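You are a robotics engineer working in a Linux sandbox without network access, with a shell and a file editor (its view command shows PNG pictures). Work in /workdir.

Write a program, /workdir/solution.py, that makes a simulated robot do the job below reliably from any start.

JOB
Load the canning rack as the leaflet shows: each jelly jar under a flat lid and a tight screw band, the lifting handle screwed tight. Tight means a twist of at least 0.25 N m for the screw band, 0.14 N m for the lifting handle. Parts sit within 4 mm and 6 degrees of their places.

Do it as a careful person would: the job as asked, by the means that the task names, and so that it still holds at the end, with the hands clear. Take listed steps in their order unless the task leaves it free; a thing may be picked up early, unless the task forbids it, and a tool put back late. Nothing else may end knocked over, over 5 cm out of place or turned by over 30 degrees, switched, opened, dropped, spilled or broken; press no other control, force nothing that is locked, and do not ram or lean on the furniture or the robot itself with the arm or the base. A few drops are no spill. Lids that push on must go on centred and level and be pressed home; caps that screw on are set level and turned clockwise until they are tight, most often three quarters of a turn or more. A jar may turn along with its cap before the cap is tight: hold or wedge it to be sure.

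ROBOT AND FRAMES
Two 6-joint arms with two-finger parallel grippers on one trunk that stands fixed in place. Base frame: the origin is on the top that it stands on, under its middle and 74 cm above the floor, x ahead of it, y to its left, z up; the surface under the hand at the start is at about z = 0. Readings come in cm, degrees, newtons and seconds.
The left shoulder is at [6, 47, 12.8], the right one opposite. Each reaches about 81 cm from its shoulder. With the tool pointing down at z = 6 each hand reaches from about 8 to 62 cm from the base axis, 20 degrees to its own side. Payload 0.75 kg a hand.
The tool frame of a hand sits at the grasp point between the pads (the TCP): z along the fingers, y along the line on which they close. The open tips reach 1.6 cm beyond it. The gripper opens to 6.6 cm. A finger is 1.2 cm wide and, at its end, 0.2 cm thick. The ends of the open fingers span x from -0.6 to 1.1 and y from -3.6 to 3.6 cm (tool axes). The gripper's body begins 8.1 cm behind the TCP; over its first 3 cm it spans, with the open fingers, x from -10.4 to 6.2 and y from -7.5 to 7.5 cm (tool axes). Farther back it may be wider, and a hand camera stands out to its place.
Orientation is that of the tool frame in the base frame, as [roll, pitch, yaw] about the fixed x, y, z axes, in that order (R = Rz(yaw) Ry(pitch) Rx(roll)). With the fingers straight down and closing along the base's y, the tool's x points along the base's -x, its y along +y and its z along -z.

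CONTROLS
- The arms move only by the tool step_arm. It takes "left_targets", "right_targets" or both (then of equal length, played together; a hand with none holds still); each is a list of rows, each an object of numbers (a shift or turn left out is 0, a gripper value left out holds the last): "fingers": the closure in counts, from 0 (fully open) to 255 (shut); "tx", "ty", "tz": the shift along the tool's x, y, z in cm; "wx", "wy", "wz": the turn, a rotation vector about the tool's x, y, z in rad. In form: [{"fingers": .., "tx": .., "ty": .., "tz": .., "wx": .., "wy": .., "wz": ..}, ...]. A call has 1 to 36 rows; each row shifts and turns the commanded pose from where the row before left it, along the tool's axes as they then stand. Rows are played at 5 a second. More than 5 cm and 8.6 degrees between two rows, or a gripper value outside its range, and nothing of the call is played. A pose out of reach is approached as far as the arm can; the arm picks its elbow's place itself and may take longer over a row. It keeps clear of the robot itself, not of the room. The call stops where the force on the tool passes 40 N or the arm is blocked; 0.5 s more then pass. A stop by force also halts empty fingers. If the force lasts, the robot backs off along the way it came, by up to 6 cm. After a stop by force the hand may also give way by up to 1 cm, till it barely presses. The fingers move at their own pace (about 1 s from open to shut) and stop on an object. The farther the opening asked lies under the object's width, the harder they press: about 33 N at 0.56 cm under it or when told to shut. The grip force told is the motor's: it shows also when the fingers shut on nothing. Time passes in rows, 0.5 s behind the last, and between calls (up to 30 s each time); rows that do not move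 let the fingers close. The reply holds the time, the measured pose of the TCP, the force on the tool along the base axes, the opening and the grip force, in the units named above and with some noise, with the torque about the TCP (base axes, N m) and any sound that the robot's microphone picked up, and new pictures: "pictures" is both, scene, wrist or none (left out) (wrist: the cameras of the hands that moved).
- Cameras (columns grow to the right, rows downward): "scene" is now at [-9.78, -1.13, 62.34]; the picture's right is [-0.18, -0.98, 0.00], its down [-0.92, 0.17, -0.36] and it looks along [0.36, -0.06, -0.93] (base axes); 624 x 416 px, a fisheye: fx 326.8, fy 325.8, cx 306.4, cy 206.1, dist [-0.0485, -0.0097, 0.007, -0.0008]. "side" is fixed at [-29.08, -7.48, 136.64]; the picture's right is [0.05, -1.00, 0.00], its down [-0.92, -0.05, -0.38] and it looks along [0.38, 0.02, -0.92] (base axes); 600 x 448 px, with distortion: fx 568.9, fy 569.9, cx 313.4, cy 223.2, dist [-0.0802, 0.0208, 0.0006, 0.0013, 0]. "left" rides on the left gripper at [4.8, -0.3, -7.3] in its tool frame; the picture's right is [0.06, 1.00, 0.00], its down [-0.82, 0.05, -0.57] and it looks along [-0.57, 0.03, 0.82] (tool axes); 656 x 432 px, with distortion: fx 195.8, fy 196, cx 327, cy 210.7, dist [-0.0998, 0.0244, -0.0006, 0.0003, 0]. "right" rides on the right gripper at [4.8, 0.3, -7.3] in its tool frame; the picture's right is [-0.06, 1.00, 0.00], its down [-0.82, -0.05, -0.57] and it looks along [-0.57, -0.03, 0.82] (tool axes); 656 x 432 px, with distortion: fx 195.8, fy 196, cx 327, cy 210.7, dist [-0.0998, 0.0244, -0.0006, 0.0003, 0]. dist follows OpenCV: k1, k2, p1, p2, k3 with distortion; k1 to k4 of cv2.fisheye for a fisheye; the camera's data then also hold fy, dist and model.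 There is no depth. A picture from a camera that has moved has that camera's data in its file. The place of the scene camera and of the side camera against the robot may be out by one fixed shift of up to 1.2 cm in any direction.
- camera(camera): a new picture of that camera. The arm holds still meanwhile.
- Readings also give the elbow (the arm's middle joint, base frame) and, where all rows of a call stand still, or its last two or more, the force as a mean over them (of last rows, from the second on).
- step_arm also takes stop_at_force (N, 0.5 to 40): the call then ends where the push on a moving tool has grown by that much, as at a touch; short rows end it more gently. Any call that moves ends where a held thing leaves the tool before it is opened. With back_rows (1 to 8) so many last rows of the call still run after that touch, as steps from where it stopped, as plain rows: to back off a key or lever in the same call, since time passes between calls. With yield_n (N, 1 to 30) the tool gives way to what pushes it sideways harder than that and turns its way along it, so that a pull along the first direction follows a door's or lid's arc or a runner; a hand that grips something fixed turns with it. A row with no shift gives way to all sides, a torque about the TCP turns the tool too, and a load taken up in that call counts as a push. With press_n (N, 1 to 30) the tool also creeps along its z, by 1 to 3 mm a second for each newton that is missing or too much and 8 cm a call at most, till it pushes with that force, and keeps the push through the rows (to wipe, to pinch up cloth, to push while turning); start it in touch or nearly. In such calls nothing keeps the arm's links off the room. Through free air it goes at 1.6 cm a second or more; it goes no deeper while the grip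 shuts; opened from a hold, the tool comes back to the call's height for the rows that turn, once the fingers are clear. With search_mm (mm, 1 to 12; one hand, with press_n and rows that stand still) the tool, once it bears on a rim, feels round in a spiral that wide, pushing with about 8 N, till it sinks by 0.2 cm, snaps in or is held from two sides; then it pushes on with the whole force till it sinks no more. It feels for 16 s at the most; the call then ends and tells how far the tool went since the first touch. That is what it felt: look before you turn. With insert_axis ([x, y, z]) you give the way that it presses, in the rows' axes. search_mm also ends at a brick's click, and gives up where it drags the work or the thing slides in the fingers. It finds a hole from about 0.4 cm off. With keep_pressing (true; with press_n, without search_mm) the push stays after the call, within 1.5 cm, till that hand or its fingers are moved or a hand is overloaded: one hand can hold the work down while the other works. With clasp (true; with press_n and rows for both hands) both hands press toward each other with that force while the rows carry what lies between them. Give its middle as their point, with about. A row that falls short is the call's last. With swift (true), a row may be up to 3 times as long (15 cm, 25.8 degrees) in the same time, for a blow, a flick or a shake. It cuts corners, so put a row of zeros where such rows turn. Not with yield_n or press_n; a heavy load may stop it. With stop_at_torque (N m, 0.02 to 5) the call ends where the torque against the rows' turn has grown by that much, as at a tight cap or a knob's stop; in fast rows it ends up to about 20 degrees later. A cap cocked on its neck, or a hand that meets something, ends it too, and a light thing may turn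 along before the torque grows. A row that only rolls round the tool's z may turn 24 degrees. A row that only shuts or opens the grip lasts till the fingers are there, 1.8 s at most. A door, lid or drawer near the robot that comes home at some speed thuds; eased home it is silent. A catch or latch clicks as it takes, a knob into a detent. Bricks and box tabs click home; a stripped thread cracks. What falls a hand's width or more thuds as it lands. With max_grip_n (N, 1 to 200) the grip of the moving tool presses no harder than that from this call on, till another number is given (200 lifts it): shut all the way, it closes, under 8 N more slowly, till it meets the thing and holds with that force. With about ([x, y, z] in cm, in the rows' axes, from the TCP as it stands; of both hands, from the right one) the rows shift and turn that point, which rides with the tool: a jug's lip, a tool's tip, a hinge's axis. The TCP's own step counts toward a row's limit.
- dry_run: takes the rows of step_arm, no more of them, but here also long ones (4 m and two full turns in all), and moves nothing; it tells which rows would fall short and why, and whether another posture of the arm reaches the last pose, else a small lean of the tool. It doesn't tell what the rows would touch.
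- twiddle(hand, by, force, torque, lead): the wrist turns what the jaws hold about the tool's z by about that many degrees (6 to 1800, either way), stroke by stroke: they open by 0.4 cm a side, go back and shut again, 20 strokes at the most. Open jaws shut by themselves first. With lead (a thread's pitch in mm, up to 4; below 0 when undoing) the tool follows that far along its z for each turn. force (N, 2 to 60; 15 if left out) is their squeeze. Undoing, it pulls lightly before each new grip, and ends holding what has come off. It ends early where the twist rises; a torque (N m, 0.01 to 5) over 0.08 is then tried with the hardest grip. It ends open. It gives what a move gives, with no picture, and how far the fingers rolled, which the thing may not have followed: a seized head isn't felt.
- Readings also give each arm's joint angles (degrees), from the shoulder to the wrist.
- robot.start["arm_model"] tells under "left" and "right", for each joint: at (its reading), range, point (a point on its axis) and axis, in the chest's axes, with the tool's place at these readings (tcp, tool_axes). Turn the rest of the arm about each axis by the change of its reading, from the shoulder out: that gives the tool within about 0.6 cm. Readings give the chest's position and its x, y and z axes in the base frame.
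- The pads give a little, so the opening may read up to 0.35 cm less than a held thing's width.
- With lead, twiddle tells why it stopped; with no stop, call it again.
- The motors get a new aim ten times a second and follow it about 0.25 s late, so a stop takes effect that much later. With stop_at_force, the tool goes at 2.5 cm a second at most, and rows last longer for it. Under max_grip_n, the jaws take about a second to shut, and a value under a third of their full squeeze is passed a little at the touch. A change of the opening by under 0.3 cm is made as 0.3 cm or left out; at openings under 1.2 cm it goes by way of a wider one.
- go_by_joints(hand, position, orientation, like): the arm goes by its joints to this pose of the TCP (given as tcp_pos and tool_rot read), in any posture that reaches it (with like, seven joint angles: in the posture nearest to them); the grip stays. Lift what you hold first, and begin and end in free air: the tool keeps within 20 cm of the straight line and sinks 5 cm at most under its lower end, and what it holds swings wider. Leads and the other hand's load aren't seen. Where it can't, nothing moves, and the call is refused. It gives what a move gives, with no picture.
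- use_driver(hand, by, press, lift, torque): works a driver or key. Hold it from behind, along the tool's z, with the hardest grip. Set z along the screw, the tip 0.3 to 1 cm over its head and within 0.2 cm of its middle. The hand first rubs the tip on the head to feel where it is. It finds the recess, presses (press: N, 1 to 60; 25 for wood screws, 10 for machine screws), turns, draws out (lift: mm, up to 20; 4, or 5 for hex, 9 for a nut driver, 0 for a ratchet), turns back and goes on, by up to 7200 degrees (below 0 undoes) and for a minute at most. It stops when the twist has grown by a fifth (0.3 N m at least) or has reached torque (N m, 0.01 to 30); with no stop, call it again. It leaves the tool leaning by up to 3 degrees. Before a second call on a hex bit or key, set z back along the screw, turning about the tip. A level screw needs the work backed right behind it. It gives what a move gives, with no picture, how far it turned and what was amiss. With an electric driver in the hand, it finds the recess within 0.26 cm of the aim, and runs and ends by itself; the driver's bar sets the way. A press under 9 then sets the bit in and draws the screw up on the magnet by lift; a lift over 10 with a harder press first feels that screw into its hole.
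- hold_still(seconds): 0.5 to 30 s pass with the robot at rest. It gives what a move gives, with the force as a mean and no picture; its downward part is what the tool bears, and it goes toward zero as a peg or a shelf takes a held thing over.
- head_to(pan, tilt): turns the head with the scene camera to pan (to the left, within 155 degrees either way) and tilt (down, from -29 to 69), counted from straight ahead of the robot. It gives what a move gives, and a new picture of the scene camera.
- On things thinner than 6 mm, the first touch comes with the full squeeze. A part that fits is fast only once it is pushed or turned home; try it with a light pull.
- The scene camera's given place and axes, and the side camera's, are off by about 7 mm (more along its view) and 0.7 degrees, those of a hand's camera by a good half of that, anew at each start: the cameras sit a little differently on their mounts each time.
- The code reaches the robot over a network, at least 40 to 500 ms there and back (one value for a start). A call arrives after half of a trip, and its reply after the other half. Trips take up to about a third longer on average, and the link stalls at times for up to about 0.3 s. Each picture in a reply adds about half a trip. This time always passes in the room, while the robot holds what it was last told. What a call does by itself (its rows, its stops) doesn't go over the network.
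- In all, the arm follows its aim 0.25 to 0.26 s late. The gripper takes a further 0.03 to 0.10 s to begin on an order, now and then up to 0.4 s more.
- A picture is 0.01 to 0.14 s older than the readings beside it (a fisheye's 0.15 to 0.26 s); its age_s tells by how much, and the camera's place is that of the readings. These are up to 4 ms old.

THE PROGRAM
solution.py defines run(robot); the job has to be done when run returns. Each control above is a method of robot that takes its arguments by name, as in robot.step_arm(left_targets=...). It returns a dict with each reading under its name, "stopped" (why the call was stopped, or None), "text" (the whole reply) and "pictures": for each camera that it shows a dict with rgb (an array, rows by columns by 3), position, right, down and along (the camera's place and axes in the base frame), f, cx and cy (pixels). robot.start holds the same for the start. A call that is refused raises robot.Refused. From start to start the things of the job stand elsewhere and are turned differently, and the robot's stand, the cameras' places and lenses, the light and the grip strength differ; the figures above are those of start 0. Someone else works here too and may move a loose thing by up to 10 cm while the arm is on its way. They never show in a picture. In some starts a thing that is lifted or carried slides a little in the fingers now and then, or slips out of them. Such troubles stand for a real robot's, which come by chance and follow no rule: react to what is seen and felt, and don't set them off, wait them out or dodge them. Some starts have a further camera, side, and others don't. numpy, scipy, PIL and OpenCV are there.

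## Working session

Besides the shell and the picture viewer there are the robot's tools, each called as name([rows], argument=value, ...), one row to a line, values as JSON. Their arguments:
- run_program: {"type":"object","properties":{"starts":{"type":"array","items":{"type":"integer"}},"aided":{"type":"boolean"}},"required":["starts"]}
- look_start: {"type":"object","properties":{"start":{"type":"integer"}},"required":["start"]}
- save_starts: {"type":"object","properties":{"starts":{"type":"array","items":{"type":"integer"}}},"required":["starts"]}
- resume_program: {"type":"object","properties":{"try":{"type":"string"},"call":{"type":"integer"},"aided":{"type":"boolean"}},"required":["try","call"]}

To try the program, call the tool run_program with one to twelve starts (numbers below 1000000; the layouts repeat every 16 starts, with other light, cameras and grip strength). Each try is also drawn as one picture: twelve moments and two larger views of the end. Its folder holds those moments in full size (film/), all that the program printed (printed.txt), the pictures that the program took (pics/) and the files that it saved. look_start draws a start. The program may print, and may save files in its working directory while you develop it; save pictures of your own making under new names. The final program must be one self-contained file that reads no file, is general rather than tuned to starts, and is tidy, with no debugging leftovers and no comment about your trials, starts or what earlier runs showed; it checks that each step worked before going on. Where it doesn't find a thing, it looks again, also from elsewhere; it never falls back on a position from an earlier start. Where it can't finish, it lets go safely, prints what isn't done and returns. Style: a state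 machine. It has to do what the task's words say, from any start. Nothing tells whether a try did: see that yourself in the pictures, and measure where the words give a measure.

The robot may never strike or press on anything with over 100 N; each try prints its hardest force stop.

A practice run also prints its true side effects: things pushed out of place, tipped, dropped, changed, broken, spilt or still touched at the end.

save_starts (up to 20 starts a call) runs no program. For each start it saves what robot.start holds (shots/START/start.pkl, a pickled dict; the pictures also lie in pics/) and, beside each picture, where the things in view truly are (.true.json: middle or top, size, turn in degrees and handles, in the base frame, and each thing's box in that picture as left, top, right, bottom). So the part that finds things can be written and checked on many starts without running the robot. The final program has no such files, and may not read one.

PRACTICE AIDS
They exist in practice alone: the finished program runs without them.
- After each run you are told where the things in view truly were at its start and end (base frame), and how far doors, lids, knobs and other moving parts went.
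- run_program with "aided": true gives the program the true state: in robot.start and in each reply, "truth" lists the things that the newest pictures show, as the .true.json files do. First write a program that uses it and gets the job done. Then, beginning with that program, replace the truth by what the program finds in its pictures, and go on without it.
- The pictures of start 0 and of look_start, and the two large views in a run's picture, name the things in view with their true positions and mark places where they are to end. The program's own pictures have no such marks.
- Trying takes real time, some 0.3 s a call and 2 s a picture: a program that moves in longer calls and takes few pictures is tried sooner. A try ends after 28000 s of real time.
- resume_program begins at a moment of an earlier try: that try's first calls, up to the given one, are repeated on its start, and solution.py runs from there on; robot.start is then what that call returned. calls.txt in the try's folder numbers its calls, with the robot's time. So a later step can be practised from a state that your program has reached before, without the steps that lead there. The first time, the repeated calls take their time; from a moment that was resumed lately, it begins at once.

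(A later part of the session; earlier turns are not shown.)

View /workdir/start0/pics/000_scene.png

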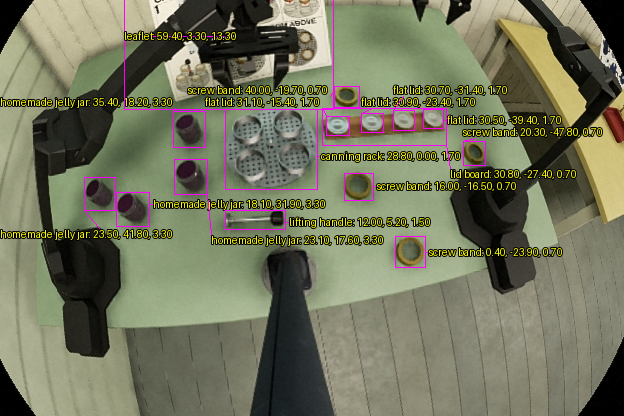

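View /workdir/pics/layouts.png

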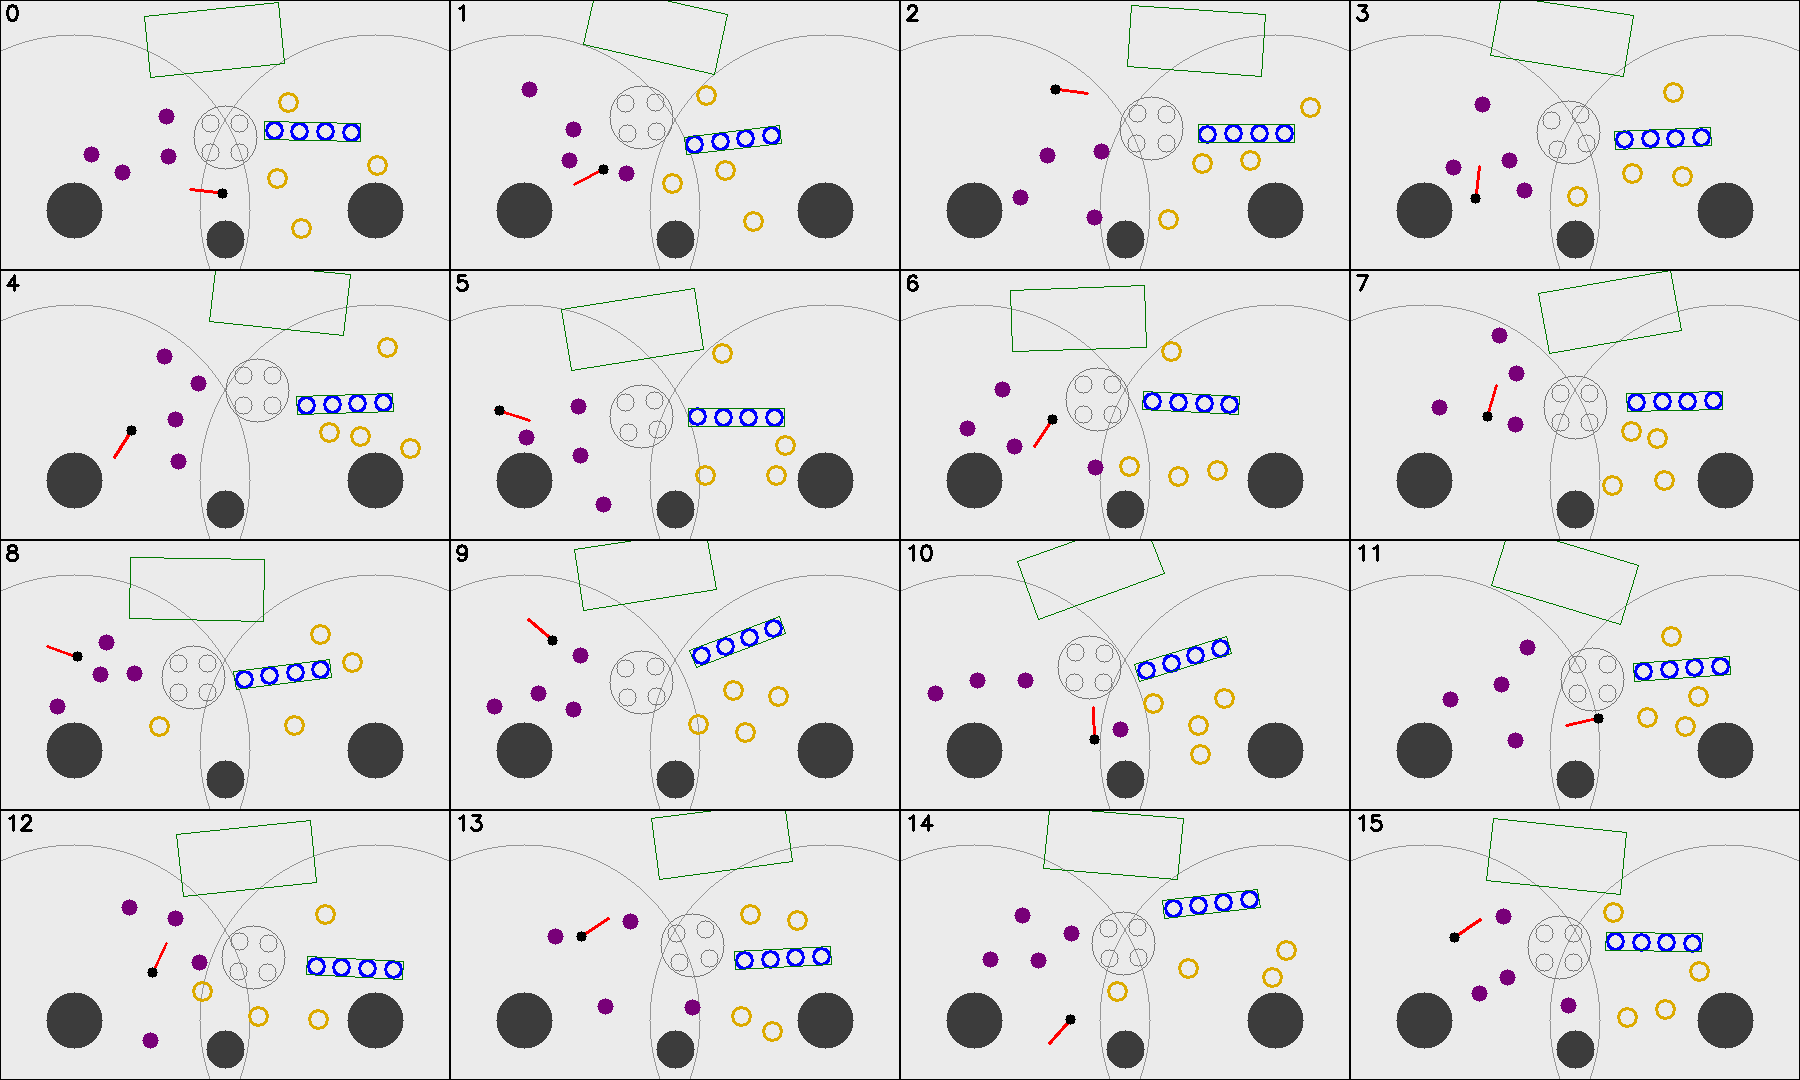

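```bash
cd /workdir; cat dev/plantest.py; grep -v "^    " runs/018_start100/printed.txt | head -70; sed -n '/screw_band/,+32p' runs/018_start100/printed.txt | head -40
```

```text
import sys,pickle,time; sys.path.insert(0,'/workdir/dev')
from views import *
NAMES={'homemade jelly jar':JAR,'flat lid':LID,'screw band':BAND,'lifting handle':HANDLE}
class FakeRobot:
    def __init__(s,n): s.start=pickle.load(open(f'/workdir/shots/{n}/start.pkl','rb'))
def thing_from(t):
    k=NAMES[t['name']]; c=np.array(t['centre'])
    if t['tilt']>45: ax=towards(t['yaw']*DEG); return Thing(k,c-ax*k.height/2,ax)
    return Thing(k,at_height(c,t['foot_top_z'][0]))
def scenery_from(T):
    out=[]
    for t in T:
        a=t['yaw']*DEG; u=towards(a); n=towards(a+np.pi/2); c=np.array(t['centre'])
        if t['name']=='leaflet':
            if n[0]<0: n=-n
            out+=[(*(c+u*s+n*(-9.65+d+1.5))[:2],1.7,h) for s in np.arange(-20,21,2) for d,h in ((0,6),(2,12),(4,18),(6,27))]
        if t['name']=='lid board': out+=[(*(c+u*s)[:2],3.1,0.7) for s in np.arange(-13,14,2)]+[(*(c+u*s)[:2],1.4,1.5) for s in (-12,-4,4,12)]
    return out
def setup(s):
    T=pickle.load(open(f'/workdir/shots/{s}/truth.pkl','rb')); rb=FakeRobot(s); cal=Calibration()
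    arms=[Arm(rb,x,cal) for x in ('left','right')]; room=Room(cal,[a.shoulder for a in arms])
    rk=[t for t in T if t['name']=='canning rack'][0]; cal.x[cal.RACK]=[*rk['centre'][:2],wrap(rk['yaw']*DEG,np.pi/2)]
    room.things=[thing_from(t) for t in T if t['name'] in NAMES]; room.scenery=scenery_from(T)
    return cal,arms,room
if __name__=='__main__':
  print(len(HAND_SHAPE))
  for s in range(16):
    cal,arms,room=setup(s); t0=time.time(); line=f'{s:2d}'
    for kind in (JAR,LID,BAND):
        T=[t for t in room.things if t.kind is kind]
        g=lambda t:''.join(a.side[0] for a in arms if room.plan_grip(a,t)) or '-'
        cups=[Thing(kind,at_height(cal.cup(k),TOUCH_Z[kind])) for k in range(4)]
        cg=lambda t:''.join(a.side[0] for a in arms if a.reaches(*room.grip_pose(Thing(kind,t.p+UP*(3 if kind is JAR else 1)),a.bearing(t.p)))) or '-'
        sp=room.plan_relay(Thing(kind,[99,99,0]),*arms)
        line+=f' | {kind.name} '+','.join(map(g,T))+' > '+','.join(map(cg,cups))+f' {sp.p[:2] if sp else None}'
        room.things=[t for t in room.things if t.kind is not kind]
        for k in range(4): room.record(k,cups[k])
    print(line,'%.1fs'%(time.time()-t0))
0 t=0 survey None None None
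3 t=7 calibrate None None None
20 t=41 fetch left jar 2
34 t=56 relay left jar 2
47 t=76 fetch right jar 3
60 t=93 put_in_rack right jar 3
83 t=130 fetch left jar 0
97 t=146 relay left jar 0
119 t=174 fetch right jar 2
132 t=191 put_in_rack right jar 2
160 t=233 fetch left jar 1
175 t=250 relay left jar 1
192 t=274 fetch right jar 1
205 t=291 put_in_rack right jar 1
224 t=321 fetch left jar 0
239 t=339 relay left jar 0
250 t=355 fetch right jar 0
263 t=372 put_in_rack right jar 0
287 t=405 fetch right lid 0
298 t=422 put_in_rack right lid 0
318 t=447 fetch right lid 1
328 t=464 put_in_rack right lid 1
348 t=489 fetch right lid 2
358 t=507 put_in_rack right lid 2
376 t=530 fetch right lid 3
385 t=547 put_in_rack right lid 3
405 t=576 fetch right band 2
415 t=592 put_in_rack right band 2
426 t=608 screw_band right band 2
447 t=650 fetch right band 0
457 t=667 put_in_rack right band 0
476 t=692 screw_band right band 0
491 t=725 fetch right band 3
503 t=746 put_in_rack right band 3
519 t=772 screw_band right band 3
540 t=813 fetch right band 1
550 t=831 put_in_rack right band 1
563 t=852 screw_band right band 1
578 t=882 tighten_band right band 0
612 t=951 tighten_band right band 1
647 t=1022 tighten_band right band 2
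681 t=1094 tighten_band right band 3
716 t=1167 stand_handle right band None
757 t=1230 fetch right handle 4
771 t=1248 put_in_rack right handle 4
784 t=1269 screw_handle right handle 4
895 t=1393 finish right handle None
The rack is loaded.
END calls 897 time 1398.3 troubles 0
426 t=608 screw_band right band 2
    427 bear [ 29.54 -14.74   8.78] -> [ 29.54 -14.75   8.77] F [-3.9 -5.3 16.7]
    428 roll q6 170 [ 29.58 -14.87   8.16] F [-2.5 -2.9 11.7] M [ 0.23 -0.02  0.  ] open 5.48
    429 bear [ 29.58 -14.87   8.16] -> [ 29.58 -14.87   8.16] F [2.6 6.4 8.5]
    431 roll q6 -99 [ 29.52 -15.13   7.93] F [-3.8 -4.5  1. ] M [ 0.25 -0.13 -0.02] open 6.59
    432 grip right 5.51 32.9 moved [0.06 0.05 0.  ] M [-0.15  0.   -0.01]
    433 bear [ 29.58 -15.08   7.93] -> [ 29.64 -14.99   7.82] F [-6.1 -6.7 16. ]
    434 roll q6 170 [ 29.56 -14.9    7.42] F [-0.4  0.8 10.9] M [0.25 0.36 0.06] open 5.48
    435 bear [ 29.56 -14.9    7.42] -> [ 29.55 -14.91   7.42] F [3.2 7.2 7.4]
    437 roll q6 -99 [ 29.52 -15.33   7.17] F [ 0.3 -0.8  1.5] M [ 0.1  -0.01 -0.04] open 6.56
    438 grip right 5.51 32.4 moved [-0.01  0.1   0.03] M [-0.26  0.28 -0.07]
    439 bear [ 29.52 -15.23   7.21] -> [ 29.58 -15.08   6.99] F [-2.5 -3.3 14.1]
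    440 roll q6 170 [ 29.57 -14.94   6.8 ] F [ 1.1  3.3 12. ] M [0.16 0.08 0.11] open 5.48
    447 rack True [ 34.16 -10.27] -0.2
    447 truth screw band [29.5, -15.1, 7.0] yaw -81.0 tilt 0 expected [ 29.57 -14.74   7.6 ]
447 t=650 fetch right band 0
    449 truth screw band [19.8, -42.2, 0.7] yaw 122.0 tilt 0 expected [ 19.8  -42.2    0.72]
    451 truth screw band [19.8, -42.2, 0.7] yaw 122.0 tilt 0 expected [ 19.8  -42.2    0.72]
    451 settle right [ 19.89 -42.17   4.23] from [-0.07  0.09  0.  ] to [-0.07  0.09  0.  ] tilt 0.5 calls 0
    455 creep -0.06955893593840523 [ 19.89 -42.17   1.98] miss [-0.04 -0.02 -0.07] F [-0.3  0.   7.5]
    456 grip right 5.48 33.1 moved [ 0.03  0.02 -0.02] M [ 0.16  0.47 -0.07]
457 t=667 put_in_rack right band 0
    460 rack True [ 34.15 -10.31] -0.1
    460 held off [-0.13  0.01 -0.01] tilt 1 vs 0.9
    460 truth flat lid [38.7, -5.6, 7.3] yaw 86.0 tilt 0 expected [38.64 -5.52  7.31]
    462 held off [-0.08 -0.08 -0.02] tilt 1 vs 0.6
    470 settle right [38.63 -5.65  9.81] from [ 0.44 -0.07  0.37] to [-0.01  0.04 -0.09] tilt 0.3 calls 7
    476 creep 0.11794298890804791 [38.63 -5.65  8.66] miss [0.07 0.06 0.12] F [11.7 15.5  9.8]
476 t=692 screw_band right band 0
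    477 bear [38.7  -5.6   8.78] -> [38.72 -5.63  8.76] F [-2.  -5.  20.3]
    478 roll q6 170 [38.69 -5.66  8.27] F [-0.6 -4.1 18.1] M [0.08 0.16 0.06] open 5.48
    479 bear [38.69 -5.66  8.27] -> [38.69 -5.65  8.27] F [6.6 6.9 8.4]
    481 roll q6 -99 [38.33 -5.84  7.83] F [ -7.  -10.2  -1.1] M [ 0.27 -0.1  -0.04] open 6.59
519 t=772 screw_band right band 3
    520 bear [ 38.86 -14.88   8.5 ] -> [ 38.87 -14.87   8.5 ] F [ 0.3  1.1 22.1]
    521 roll q6 170 [ 38.85 -14.84   8.1 ] F [ 3.   3.8 20.5] M [-0.29  0.23  0.  ] open 5.48
    522 bear [ 38.85 -14.84   8.1 ] -> [ 38.85 -14.85   8.12] F [7.  6.6 7.6]
    524 roll q6 -99 [ 38.63 -15.06   7.76] F [-2.2 -2.1 -1.4] M [ 0.2  -0.23 -0.02] open 6.56
    525 grip right 5.48 32.6 moved [-0.01  0.02  0.  ] M [ 0.08  0.17 -0.04]
    526 bear [ 38.62 -15.04   7.76] -> [ 38.66 -15.02   7.73] F [-11.1 -11.5  15.5]
```

```bash
cd /workdir; for d in runs/018_*; do echo $d; grep -h "held off" $d/printed.txt | python3 -c "
import sys,re
for l in sys.stdin:
    v=[float(x) for x in re.search(r'\[(.*?)\]',l).group(1).split()]; t=float(l.split('tilt')[1].split()[0])
    if max(map(abs,v))>0.27 or t>4: print(l.rstrip())
"; grep -h "^      !" $d/printed.txt | cut -c1-220 | head -8; done; cat dev/stiff.py; python3 dev/stiff.py 2>&1 | tail -30
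```

```text
runs/018_start100
    208 held off [-0.08  0.01  0.53] tilt 3 vs 0.4
    507 held off [-0.04  0.01 -0.28] tilt 1 vs 0.5
runs/018_start101
      ! 136 None {'left hand out of reach, approached as far as the arm can': "row 1 (row 1: the arm would meet the robot's body; short by 0.6 cm and 0.0 degrees)"}
      ! 144 None {'left hand out of reach, approached as far as the arm can': "row 2 (row 2: the arm would meet the robot's body; short by 0.7 cm and 0.0 degrees)"}
      ! 152 None {'left hand out of reach, approached as far as the arm can': "row 2 (row 2: the arm would meet the robot's body; short by 0.9 cm and 0.0 degrees)"}
      ! 160 None {'left hand out of reach, approached as far as the arm can': "row 2 (row 2: the arm would meet the robot's body; short by 0.6 cm and 0.0 degrees)"}
      ! 168 None {'left hand out of reach, approached as far as the arm can': "row 2 (row 2: the arm would meet the robot's body; short by 1.0 cm and 0.0 degrees)"}
runs/018_start102
      ! 629 None {'right hand out of reach, approached as far as the arm can': "row 25 (row 25: the arm would meet the robot's body; short by 0.4 cm and 0.0 degrees)"}
      ! 635 None {'right hand out of reach, approached as far as the arm can': "row 26 (row 26: the arm would meet the robot's body; short by 0.9 cm and 1.0 degrees)"}
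      ! 641 None {'right hand out of reach, approached as far as the arm can': "row 25 (row 25: the arm would meet the robot's body; short by 0.9 cm and 1.0 degrees)"}
      ! 647 None {'right hand out of reach, approached as far as the arm can': "row 25 (row 25: the arm would meet the robot's body; short by 0.5 cm and 1.0 degrees)"}
      ! 653 None {'right hand out of reach, approached as far as the arm can': "row 25 (row 25: the arm would meet the robot's body; short by 0.8 cm and 1.0 degrees)"}
runs/018_start103
      ! 726 stopped in row 1 (left hand): the held thing left the tool; the commanded pose is now the measured one {'stopped in row 1 (left hand)': 'the held thing left the tool; the commanded pose is now the measured on
      ! 781 None {'heard': 'thud'}
runs/018_start104
    69 held off [-0.16  0.06  0.66] tilt 0 vs 0.5
    214 held off [ 0.3  -0.15  0.04] tilt 0 vs 0.6
    264 held off [ 0.29 -0.16  0.11] tilt 0 vs 0.8
    320 held off [ 0.34 -0.19  0.1 ] tilt 2 vs 1.2
    454 held off [ 0.46 -0.17  0.08] tilt 1 vs 1.3
    534 held off [ 0.41 -0.23  0.06] tilt 1 vs 1.5
    555 held off [0.04 0.04 0.28] tilt 1 vs 0.5
runs/018_start105
runs/018_start106
runs/018_start107
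import sys; sys.path.insert(0,'/workdir')
exec(open('/workdir/core.py').read()); exec(open('/workdir/dev/log.py').read())
L = readlog(sys.argv[1]); st = L[0][2]
for side in ('left','right'):
    sh = np.array(st['chest position'])+st['arm_model'][side]['point'][1]
    def pose(o): return np.array(o[side+'_tcp_pos'])-sh, Rotation.from_euler('xyz',o[side+'_tool_rot'],degrees=True).as_matrix()
    p,R = pose(st)
    for name,k,o,n in L[1:]:
        if name!='step_arm' or side+'_targets' not in k: continue
        for r in k[side+'_targets']:
            p = p+R@[r.get(a,0) for a in ('tx','ty','tz')]; R = R@from_vector([r.get(a,0) for a in ('wx','wy','wz')])
        pm,Rm=pose(o); q = inverse(pm,Rm); a = inverse(p,R)
        F=np.array(o[side+'_force']); u=unit(at_height(pm,0))
        if any(lo<=n<=hi for lo,hi in eval(sys.argv[2])): print(side,n,'r %.0f'%np.hypot(*pm[:2]),"q",q/DEG,"lag",wrap(a-q)/DEG,'dp',p-pm,'Fr %.1f Ft %.1f Fz %.1f'%(F@u,F@np.cross(UP,u),F[2]))
Traceback (most recent call last):
  File "/workdir/dev/stiff.py", line 3, in <module>
    L = readlog(sys.argv[1]); st = L[0][2]
                ~~~~~~~~^^^
IndexError: list index out of range
```

```bash
cd /workdir; python3 dev/stiff.py runs/018_start100 "[(424,441),(474,484),(518,526)]" 2>&1 | cut -c1-200
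```

```text
right 424 r 41 q [  56.28   13.04  100.28   -4.62   65.68 -163.28] lag [-0.17  0.7   0.47  0.21 -0.65 -0.65] dp [-0.01 -0.11 -0.72] Fr -2.9 Ft 0.9 Fz 8.3
right 425 r 41 q [  56.17   13.04  100.37   -4.41   65.54 -163.48] lag [-0.45  0.77  0.59  0.75 -0.62 -0.83] dp [-0.04 -0.2  -0.84] Fr -3.7 Ft 1.2 Fz 8.8
right 426 r 40 q [  56.14   13.09  100.37   -4.42   65.79 -163.61] lag [-0.42  0.93  0.59  0.11 -0.15 -0.69] dp [ 0.01 -0.45 -0.94] Fr -1.1 Ft 0.5 Fz 9.7
right 427 r 40 q [  56.12   13.14  100.31   -4.39   65.89 -163.65] lag [-0.4   2.31  0.65  0.08 -0.25 -0.65] dp [-0.06 -0.55 -1.93] Fr -6.6 Ft 0.1 Fz 16.7
right 428 r 40 q [ 56.04  14.13 100.15  -4.55  66.14 170.06] lag [-0.33  1.31  0.81  0.24 -0.49 -0.06] dp [-0.11 -0.43 -1.31] Fr -3.8 Ft 0.3 Fz 11.7
right 429 r 40 q [ 56.04  14.14 100.15  -4.55  66.15 170.15] lag [-0.33  0.19  0.81  0.24 -0.5  -0.16] dp [-0.05 -0.34 -0.52] Fr 6.7 Ft 1.7 Fz 8.5
right 430 r 40 q [ 56.09  14.12 100.38  -4.59  66.14 170.33] lag [-0.38  0.2   0.58  0.28 -0.49 -0.33] dp [ 0.04 -0.25 -0.42] Fr 2.1 Ft 0.7 Fz 2.9
right 431 r 40 q [ 55.93  14.15 100.62  -4.63  66.1  -99.1 ] lag [-0.22  0.18  0.33  0.32 -0.46 -0.9 ] dp [ 0.01 -0.07 -0.29] Fr -5.9 Ft 0.4 Fz 1.0
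right 432 r 40 q [ 55.83  14.16 100.6   -4.49  65.91 -99.46] lag [-0.12  0.17  0.36  0.18 -0.27 -0.54] dp [-0.05 -0.12 -0.29] Fr 1.9 Ft 0.9 Fz 5.3
right 433 r 40 q [ 55.85  14.49 100.34  -4.51  65.94 -99.44] lag [-0.13  2.02  0.61  0.2  -0.3  -0.57] dp [-0.24 -0.4  -1.7 ] Fr -9.0 Ft 1.0 Fz 16.0
right 434 r 40 q [ 55.94  15.14 100.23  -4.32  65.89 169.58] lag [-0.22  1.37  0.73  0.01 -0.24  0.42] dp [-0.15 -0.49 -1.29] Fr 0.4 Ft 0.8 Fz 10.9
right 435 r 40 q [ 55.97  15.13 100.24  -4.41  65.9  170.15] lag [-0.26  0.2   0.72  0.1  -0.26 -0.15] dp [-0.08 -0.37 -0.47] Fr 7.7 Ft 1.6 Fz 7.4
right 436 r 40 q [ 55.92  15.09 100.65  -4.37  65.84 170.09] lag [-0.2   0.24  0.31  0.07 -0.2  -0.09] dp [ 0.02 -0.18 -0.31] Fr 2.7 Ft 1.1 Fz 0.8
right 437 r 40 q [ 55.81  15.15 100.76  -4.75  66.07 -98.99] lag [-0.1   0.18  0.2   0.44 -0.43 -1.01] dp [-0.06  0.05 -0.23] Fr -0.5 Ft -0.7 Fz 1.5
right 438 r 40 q [ 55.84  15.13 100.72  -4.62  65.93 -99.42] lag [-0.13  0.2   0.24  0.31 -0.28 -0.58] dp [-0.05 -0.05 -0.26] Fr 5.6 Ft -0.6 Fz 6.4
right 439 r 40 q [ 55.86  15.64 100.41  -4.54  65.84 -99.43] lag [-0.14  1.83  0.55  0.23 -0.2  -0.57] dp [-0.25 -0.4  -1.53] Fr -4.1 Ft 0.1 Fz 14.1
right 440 r 40 q [ 56.01  16.06 100.18  -4.61  65.78 169.69] lag [-0.3   1.41  0.78  0.3  -0.14  0.31] dp [-0.24 -0.54 -1.34] Fr 3.3 Ft 1.1 Fz 12.0
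right 441 r 40 q [ 56.    16.07 100.15  -4.61  65.81 169.77] lag [-0.16 -0.02 -0.12  0.42 -0.35 -0.66] dp [0.08 0.17 0.06] Fr -4.1 Ft 0.7 Fz 0.2
right 474 r 53 q [  53.87   37.79   60.18   -4.88   80.8  -163.6 ] lag [-0.02  0.26  1.22  0.74 -0.87 -0.33] dp [-0.34 -0.05 -0.89] Fr 10.2 Ft -1.3 Fz 14.0
right 475 r 53 q [  53.83   37.7    60.37   -4.71   80.57 -163.56] lag [ 0.02 -0.89  1.39  0.71 -0.81 -0.44] dp [-0.36 -0.04  0.08] Fr 6.9 Ft -2.0 Fz 5.5
right 476 r 53 q [  53.81   37.63   60.5    -4.62   80.47 -163.59] lag [ 0.05 -0.82  1.41  0.71 -0.72 -0.56] dp [-0.41 -0.06  0.01] Fr 19.4 Ft 0.3 Fz 9.8
right 477 r 53 q [  53.76   37.41   60.93   -4.57   80.03 -163.72] lag [ 0.1   2.78  0.98  0.67 -0.28 -0.43] dp [-0.62 -0.3  -3.09] Fr -5.2 Ft -1.5 Fz 20.3
right 478 r 53 q [ 53.71  37.99  60.85  -4.45  80.14 169.84] lag [ 0.15  2.2   1.06  0.54 -0.38  0.16] dp [-0.59 -0.26 -2.59] Fr -3.6 Ft -2.0 Fz 18.1
right 479 r 53 q [ 53.72  38.02  60.8   -4.45  80.17 169.95] lag [ 0.14 -0.13  1.11  0.55 -0.41  0.05] dp [-0.45 -0.07 -0.47] Fr 9.5 Ft -1.0 Fz 8.4
right 480 r 53 q [ 53.78  37.96  61.14  -4.41  80.21 170.  ] lag [ 0.08 -0.06  0.77  0.5  -0.45 -0.  ] dp [-0.3   0.01 -0.35] Fr 3.6 Ft -0.9 Fz 3.5
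right 481 r 53 q [ 53.8   38.06  61.58  -4.2   80.26 -99.37] lag [ 0.05 -0.17  0.33  0.3  -0.5  -0.63] dp [-0.1   0.13 -0.02] Fr -12.4 Ft -0.7 Fz -1.1
right 482 r 53 q [ 53.86  38.08  61.53  -4.29  80.16 -99.49] lag [-0.01 -0.19  0.38  0.38 -0.41 -0.51] dp [-0.11  0.07 -0.03] Fr -8.3 Ft -0.2 Fz 0.4
right 483 r 53 q [ 53.9   38.27  61.47  -4.37  79.92 -99.43] lag [-0.04  2.36  0.44  0.47 -0.17 -0.57] dp [-0.34 -0.26 -2.41] Fr -9.7 Ft -1.5 Fz 16.2
right 484 r 53 q [ 53.65  38.8   61.05  -4.38  80.36 169.65] lag [ 0.21  1.83  0.86  0.47 -0.6   0.35] dp [-0.52 -0.1  -2.14] Fr -12.0 Ft -1.7 Fz 13.4
right 518 r 46 q [ 46.4   23.54  84.87  -4.24  70.33 -88.76] lag [-0.23  0.52  0.61  0.58 -0.62 -0.88] dp [-0.11 -0.1  -0.74] Fr 7.3 Ft 0.4 Fz 15.4
right 519 r 46 q [ 46.41  23.29  85.27  -4.26  69.88 -88.73] lag [-0.25  0.76  0.46  0.59 -0.26 -1.  ] dp [-0.15 -0.17 -0.86] Fr 11.5 Ft 0.6 Fz 17.2
right 520 r 46 q [ 46.36  23.3   85.27  -4.14  69.85 -89.02] lag [-0.19  2.43  0.46  0.48 -0.23 -0.72] dp [-0.28 -0.29 -2.19] Fr 1.0 Ft 0.6 Fz 22.1
right 521 r 46 q [ 46.37  23.79  85.28  -4.08  69.7  170.07] lag [-0.21  1.94  0.45  0.41 -0.08 -0.07] dp [-0.26 -0.32 -1.79] Fr 4.8 Ft 0.6 Fz 20.5
right 522 r 46 q [ 46.42  23.76  85.28  -4.18  69.71 170.14] lag [-0.25 -0.21  0.45  0.52 -0.09 -0.14] dp [-0.11 -0.16 -0.06] Fr 9.6 Ft -0.2 Fz 7.6
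right 523 r 46 q [ 46.4   23.75  85.55  -3.89  69.61 170.13] lag [-0.23 -0.21  0.19  0.23  0.01 -0.14] dp [ 0.02 -0.14  0.07] Fr 4.5 Ft 1.1 Fz 1.6
right 524 r 46 q [ 46.34  23.74  86.05  -3.97  69.45 -99.3 ] lag [-0.17 -0.19 -0.32  0.3   0.17 -0.7 ] dp [0.11 0.06 0.31] Fr -3.0 Ft 0.1 Fz -1.4
right 525 r 46 q [ 46.32  23.77  86.01  -3.86  69.48 -99.35] lag [-0.15 -0.22 -0.27  0.2   0.14 -0.65] dp [0.12 0.04 0.31] Fr 0.4 Ft 0.9 Fz 1.2
right 526 r 46 q [ 46.31  23.98  85.73  -3.9   69.75 -99.36] lag [-0.14  2.21  0.01  0.23 -0.13 -0.64] dp [-0.11 -0.17 -1.79] Fr -16.0 Ft -0.4 Fz 15.5
```

```bash
cd /workdir; python3 dev/stiff.py runs/018_start105 "[(430,450)]" 2>&1 | cut -c1-200;  grep -n "screw_band\|screw_handle" runs/018_start10[456]/printed.txt; sed -n '/screw_handle/,$p' runs/018_start104/printed.txt | cut -c1-150 | awk 'NR<30 || NR>80'
```

```text
left 430 r 41 q [-49.69  16.22  99.    -3.05  66.84 168.71] lag [ 0.28 -0.24 -0.26 -0.54  0.04  0.42] dp [ 0.13 -0.11  0.3 ] Fr 1.0 Ft -0.4 Fz -1.1
left 431 r 41 q [-49.68  16.22  98.96  -3.16  66.86 168.76] lag [ 0.28 -0.24 -0.22 -0.43  0.02  0.37] dp [ 0.14 -0.08  0.28] Fr 0.2 Ft 1.2 Fz -1.4
left 432 r 41 q [-49.71  14.36  95.85  -3.07  71.44 168.57] lag [ 0.3  -1.17 -0.26 -0.52  0.16  0.56] dp [ 0.12 -0.08  0.97] Fr -1.0 Ft 0.3 Fz -6.0
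left 433 r 41 q [-49.64  13.25  93.61  -3.14  74.85 168.57] lag [ 0.24 -1.25 -0.26 -0.45  0.03  0.56] dp [ 0.1  -0.09  1.03] Fr 0.2 Ft 0.4 Fz -7.3
left 434 r 37 q [-46.8    5.44 101.79  -4.46  73.15 -95.17] lag [ 0.51 -1.04  0.3  -0.29 -0.08  0.27] dp [0.09 0.25 0.53] Fr 13.3 Ft 0.0 Fz 2.6
left 435 r 37 q [ -47.3     3.35  103.94   -2.79   72.15 -155.33] lag [ 0.41 -1.1   0.37 -0.44 -0.08  0.38] dp [-0.03  0.2   0.52] Fr 11.8 Ft 1.5 Fz 1.5
left 436 r 37 q [ -47.33    3.29  104.02   -2.74   71.99 -155.57] lag [ 0.44 -1.03  0.29 -0.49  0.08  0.62] dp [-0.04  0.21  0.52] Fr 12.7 Ft -0.1 Fz 1.4
left 437 r 28 q [  2.19 -15.62 107.87  -4.02  87.47   3.17] lag [-0.22 -0.35 -1.05  0.74  0.72 -0.2 ] dp [0.06 0.15 0.7 ] Fr 2.5 Ft -1.3 Fz -5.9
right 438 r 34 q [ 56.31   0.63 111.77   2.16  67.44   1.08] lag [ 0.11  1.21 -1.05  0.12 -0.09 -0.29] dp [ 0.23  0.54 -0.22] Fr -12.7 Ft 1.1 Fz -0.7
right 439 r 34 q [ 56.55   0.78 111.63   2.05  67.44   1.16] lag [-0.13  1.06 -0.9   0.23 -0.09 -0.38] dp [ 0.28  0.42 -0.2 ] Fr -12.5 Ft -0.1 Fz -0.2
right 440 r 34 q [ 55.78   7.25 117.81   2.93  55.01   0.1 ] lag [ 0.02  1.06  0.43  0.15 -0.3  -0.16] dp [-0.23 -0.25 -0.81] Fr 3.2 Ft -0.4 Fz 5.6
right 441 r 34 q [ 55.78   7.28 117.88   2.94  54.9    0.09] lag [ 0.02  1.02  0.36  0.14 -0.19 -0.16] dp [-0.22 -0.24 -0.76] Fr 1.7 Ft 0.1 Fz 6.0
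right 442 r 34 q [ 55.8    7.77 118.64   2.61  53.46   0.15] lag [-0.    1.08  0.15  0.06  0.1   0.12] dp [-0.19 -0.25 -0.7 ] Fr 2.0 Ft 0.8 Fz 5.4
right 443 r 34 q [ 55.82   8.58 118.79   2.64  52.67   0.52] lag [-0.02  0.96  0.23  0.32  0.04 -0.13] dp [-0.25 -0.23 -0.66] Fr 1.7 Ft -0.8 Fz 5.4
right 444 r 34 q [ 55.83   9.02 119.23   2.55  51.71   0.55] lag [-0.03  1.07  0.15  0.48  0.07 -0.39] dp [-0.27 -0.19 -0.69] Fr 3.5 Ft -0.1 Fz 5.4
right 445 r 34 q [ 55.92   9.63 119.36   2.57  50.96   0.6 ] lag [-0.12  1.07  0.23  0.57  0.02 -0.58] dp [-0.27 -0.25 -0.72] Fr 2.3 Ft -0.3 Fz 5.9
right 446 r 34 q [ 55.9    9.74 119.37   2.71  50.94   0.4 ] lag [-0.1   0.95  0.23  0.44  0.04 -0.37] dp [-0.24 -0.25 -0.65] Fr 1.5 Ft 0.3 Fz 11.0
right 447 r 35 q [ 55.86   7.51 117.44   2.8   54.81   0.35] lag [-0.06 -1.3  -0.41  0.34  0.34 -0.33] dp [0.13 0.3  0.97] Fr -0.9 Ft -1.3 Fz -9.0
right 448 r 34 q [ 55.95   0.4  111.3    3.01  67.76   0.31] lag [-0.15 -0.75 -1.25  0.14  0.84 -0.29] dp [0.25 0.29 1.07] Fr 0.5 Ft -1.1 Fz -8.8
right 449 r 51 q [  73.11   32.48   60.8     2.57   87.2  -158.1 ] lag [-0.04  0.7  -0.73  0.4   0.22 -0.52] dp [-0.04  0.22 -0.24] Fr -21.1 Ft -0.2 Fz -4.9
right 450 r 51 q [  73.16   32.53   60.67    2.57   87.28 -158.34] lag [-0.1   0.65 -0.6   0.4   0.14 -0.27] dp [ 0.    0.19 -0.26] Fr -20.4 Ft -0.4 Fz -5.5
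runs/018_start104/printed.txt:172:387 t=622 screw_band left band 3
runs/018_start104/printed.txt:195:426 t=693 screw_band right band 2
runs/018_start104/printed.txt:228:495 t=810 screw_band left band 1
runs/018_start104/printed.txt:266:561 t=930 screw_band left band 0
runs/018_start104/printed.txt:342:787 t=1366 screw_handle left handle 4
runs/018_start105/printed.txt:180:415 t=595 screw_band left band 0
runs/018_start105/printed.txt:208:462 t=675 screw_band right band 2
runs/018_start105/printed.txt:251:535 t=792 screw_band left band 3
runs/018_start105/printed.txt:284:599 t=895 screw_band left band 1
runs/018_start105/printed.txt:356:823 t=1303 screw_handle left handle 4
runs/018_start106/printed.txt:190:432 t=820 screw_band left band 3
runs/018_start106/printed.txt:228:495 t=953 screw_band left band 2
runs/018_start106/printed.txt:266:567 t=1099 screw_band left band 1
runs/018_start106/printed.txt:304:640 t=1248 screw_band left band 0
runs/018_start106/printed.txt:470:1018 t=2030 screw_handle left handle 4
runs/018_start106/printed.txt:570:screw_handle: the fingers did not get the handle
runs/018_start106/printed.txt:573:1128 t=2196 screw_handle left handle 4
787 t=1366 screw_handle left handle 4
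    788 bear [28.92 10.31 12.92] -> [28.93 10.31 12.92] F [-5.8  8.7 14.6]
    789 roll q6 -152 [28.98 10.31 12.9 ] F [-1.7  4.3 18. ] M [0.11 0.3  0.09] open 2.88
    790 roll q6 -133 [29.02 10.31 12.9 ] F [-2.9  5.8 15.2] M [0.17 0.34 0.07] open 2.88
    791 roll q6 -116 [29.07 10.3  12.88] F [-1.2  4.1 15.9] M [0.18 0.43 0.06] open 2.88
    792 roll q6 -97 [29.1  10.28 12.87] F [-1.9  2.6 15. ] M [0.21 0.26 0.06] open 2.88
    793 roll q6 -80 [29.12 10.23 12.89] F [-4.5  8.8 12.5] M [-0.1   0.01  0.04] open 2.88
    794 roll q6 -62 [29.13 10.19 12.88] F [-3.5  4.3 14.4] M [0.13 0.11 0.06] open 2.88
    795 roll q6 -44 [29.12 10.15 12.86] F [-3.6  4.8 13.2] M [0.12 0.12 0.05] open 2.88
    796 roll q6 -26 [29.09 10.11 12.86] F [-0.6  1.  16.1] M [0.18 0.15 0.05] open 2.88
    797 roll q6 -8 [29.07 10.05 12.83] F [-0.9  1.3 15.1] M [0.08 0.2  0.05] open 2.88
    798 roll q6 11 [29.02 10.02 12.82] F [ 0.9 -1.6 17.3] M [-0.09  0.21  0.05] open 2.88
    799 roll q6 29 [28.99 10.03 12.84] F [-3.   1.5 14.6] M [-0.42  0.    0.07] open 2.88
    800 roll q6 46 [28.95 10.03 12.82] F [ 1.7 -4.3 20.3] M [0.01 0.27 0.07] open 2.88
    801 roll q6 64 [28.91 10.06 12.81] F [ 0.4 -3.6 21.3] M [0.06 0.28 0.04] open 2.88
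    802 roll q6 82 [28.88 10.09 12.8 ] F [-3.   3.6 15.6] M [-0.27  0.01  0.08] open 2.88
    803 roll q6 100 [28.88 10.11 12.79] F [-3.6  2.8 16.3] M [-0.35 -0.08  0.07] open 2.88
    804 roll q6 119 [28.87 10.15 12.79] F [-5.3  6.3 14. ] M [-0.45 -0.11  0.09] open 2.88
    805 roll q6 136 [28.88 10.2  12.76] F [-0.7 -0.2 20.4] M [0.   0.09 0.08] open 2.88
    806 roll q6 154 [28.9  10.23 12.75] F [-0.9 -0.8 20.9] M [0.1  0.26 0.04] open 2.88
    807 roll q6 170 [28.92 10.27 12.76] F [-2.2  3.8 18.3] M [0.06 0.15 0.02] open 2.88
    808 bear [28.92 10.27 12.76] -> [28.91 10.27 12.76] F [ 4.  -8.3  9.5]
    810 roll q6 -100 [28.86 10.31 12.55] F [ 1.6 -3.   0.1] M [ 0.   -0.12 -0.03] open 4.38
    811 grip left 2.88 32.7 moved [ 0.02 -0.02  0.01] M [-0.26 -0.25  0.02]
    812 bear [28.88 10.29 12.56] -> [28.88 10.29 12.56] F [-5.8  7.6 11.4]
    813 roll q6 -82 [28.89 10.29 12.55] F [-3.4  4.9 17. ] M [0.2  0.2  0.08] open 2.88
    814 roll q6 -65 [28.89 10.29 12.54] F [-4.4  5.1 15. ] M [0.17 0.17 0.02] open 2.88
    815 roll q6 -46 [28.9  10.29 12.54] F [-4.1  4.4 14.9] M [0.15 0.08 0.02] open 2.88
    816 roll q6 -29 [28.9  10.29 12.53] F [-1.6  2.8 17.1] M [0.13 0.26 0.07] open 2.88
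    871 grip left 2.8 32.7 moved [ 0.02 -0.   -0.05] M [ 0.02 -0.09 -0.05]
    872 bear [28.94 10.28 11.81] -> [28.94 10.26 11.76] F [-5.8  8.8 11.5]
    873 roll q6 -82 [28.94 10.25 11.75] F [-6.1  9.1 10.7] M [-0.46 -0.22  0.02] open 2.8
    874 roll q6 -65 [28.94 10.26 11.74] F [-4.5  7.3 11.4] M [-0.48 -0.14  0.09] open 2.8
    875 roll q6 -46 [28.95 10.26 11.73] F [-2.7  4.9 12.1] M [-0.2  -0.19  0.06] open 2.8
    876 roll q6 -29 [28.95 10.26 11.72] F [-2.2  5.  11. ] M [-0.15 -0.19  0.07] open 2.8
    877 roll q6 -10 [28.96 10.26 11.71] F [-4.1  4.9 11.3] M [-0.02 -0.38  0.07] open 2.8
    878 roll q6 8 [28.98 10.26 11.7 ] F [-3.   3.8 11.7] M [-0.01 -0.25  0.08] open 2.78
    879 roll q6 26 [28.98 10.26 11.69] F [-5.4  5.  10.7] M [-0.13 -0.56  0.02] open 2.78
    880 roll q6 43 [28.98 10.26 11.68] F [-5.1  6.2  9.9] M [-0.23 -0.53  0.04] open 2.78
    881 roll q6 62 [28.98 10.25 11.67] F [-3.9  5.2  9.8] M [-0.24 -0.54  0.02] open 2.78
    882 roll q6 80 [28.97 10.25 11.66] F [-4.7  5.6 10.5] M [-0.34 -0.53  0.04] open 2.78
    883 roll q6 98 [28.97 10.25 11.65] F [-4.6  6.   9.5] M [-0.38 -0.46  0.04] open 2.78
    884 roll q6 116 [28.97 10.25 11.65] F [-4.3  5.6 10. ] M [-0.28 -0.36  0.04] open 2.78
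    885 roll q6 134 [28.96 10.24 11.65] F [ 0.2 -1.3 15.1] M [ 0.28 -0.11  0.  ] open 2.78
    886 roll q6 152 [28.96 10.24 11.63] F [-3.5  3.8 11.7] M [ 0.05 -0.25 -0.01] open 2.78
    887 roll q6 169 [28.97 10.24 11.63] F [-3.3  4.6 12.3] M [ 0.18 -0.32  0.13] open 2.78
    888 bear [28.97 10.24 11.63] -> [28.96 10.23 11.62] F [ 2.4 -5.3  2.9]
    890 roll q6 -100 [28.84 10.35 11.47] F [ 1.  -1.7 -0.1] M [ 0.21  0.06 -0.04] open 4.38
    891 grip left 2.72 33.5 moved [ 0.02 -0.02  0.01] M [-0.2  -0.24 -0.1 ]
    892 bear [28.86 10.33 11.48] -> [28.87 10.33 11.47] F [-7.4 11.3 10.1]
    893 roll q6 -83 [28.88 10.33 11.46] F [-6.8  8.7 11.5] M [-0.26 -0.3   0.28] open 2.72
896 t=1498 finish left handle None
The rack is loaded.
END calls 898 time 1502.5 troubles 0
```

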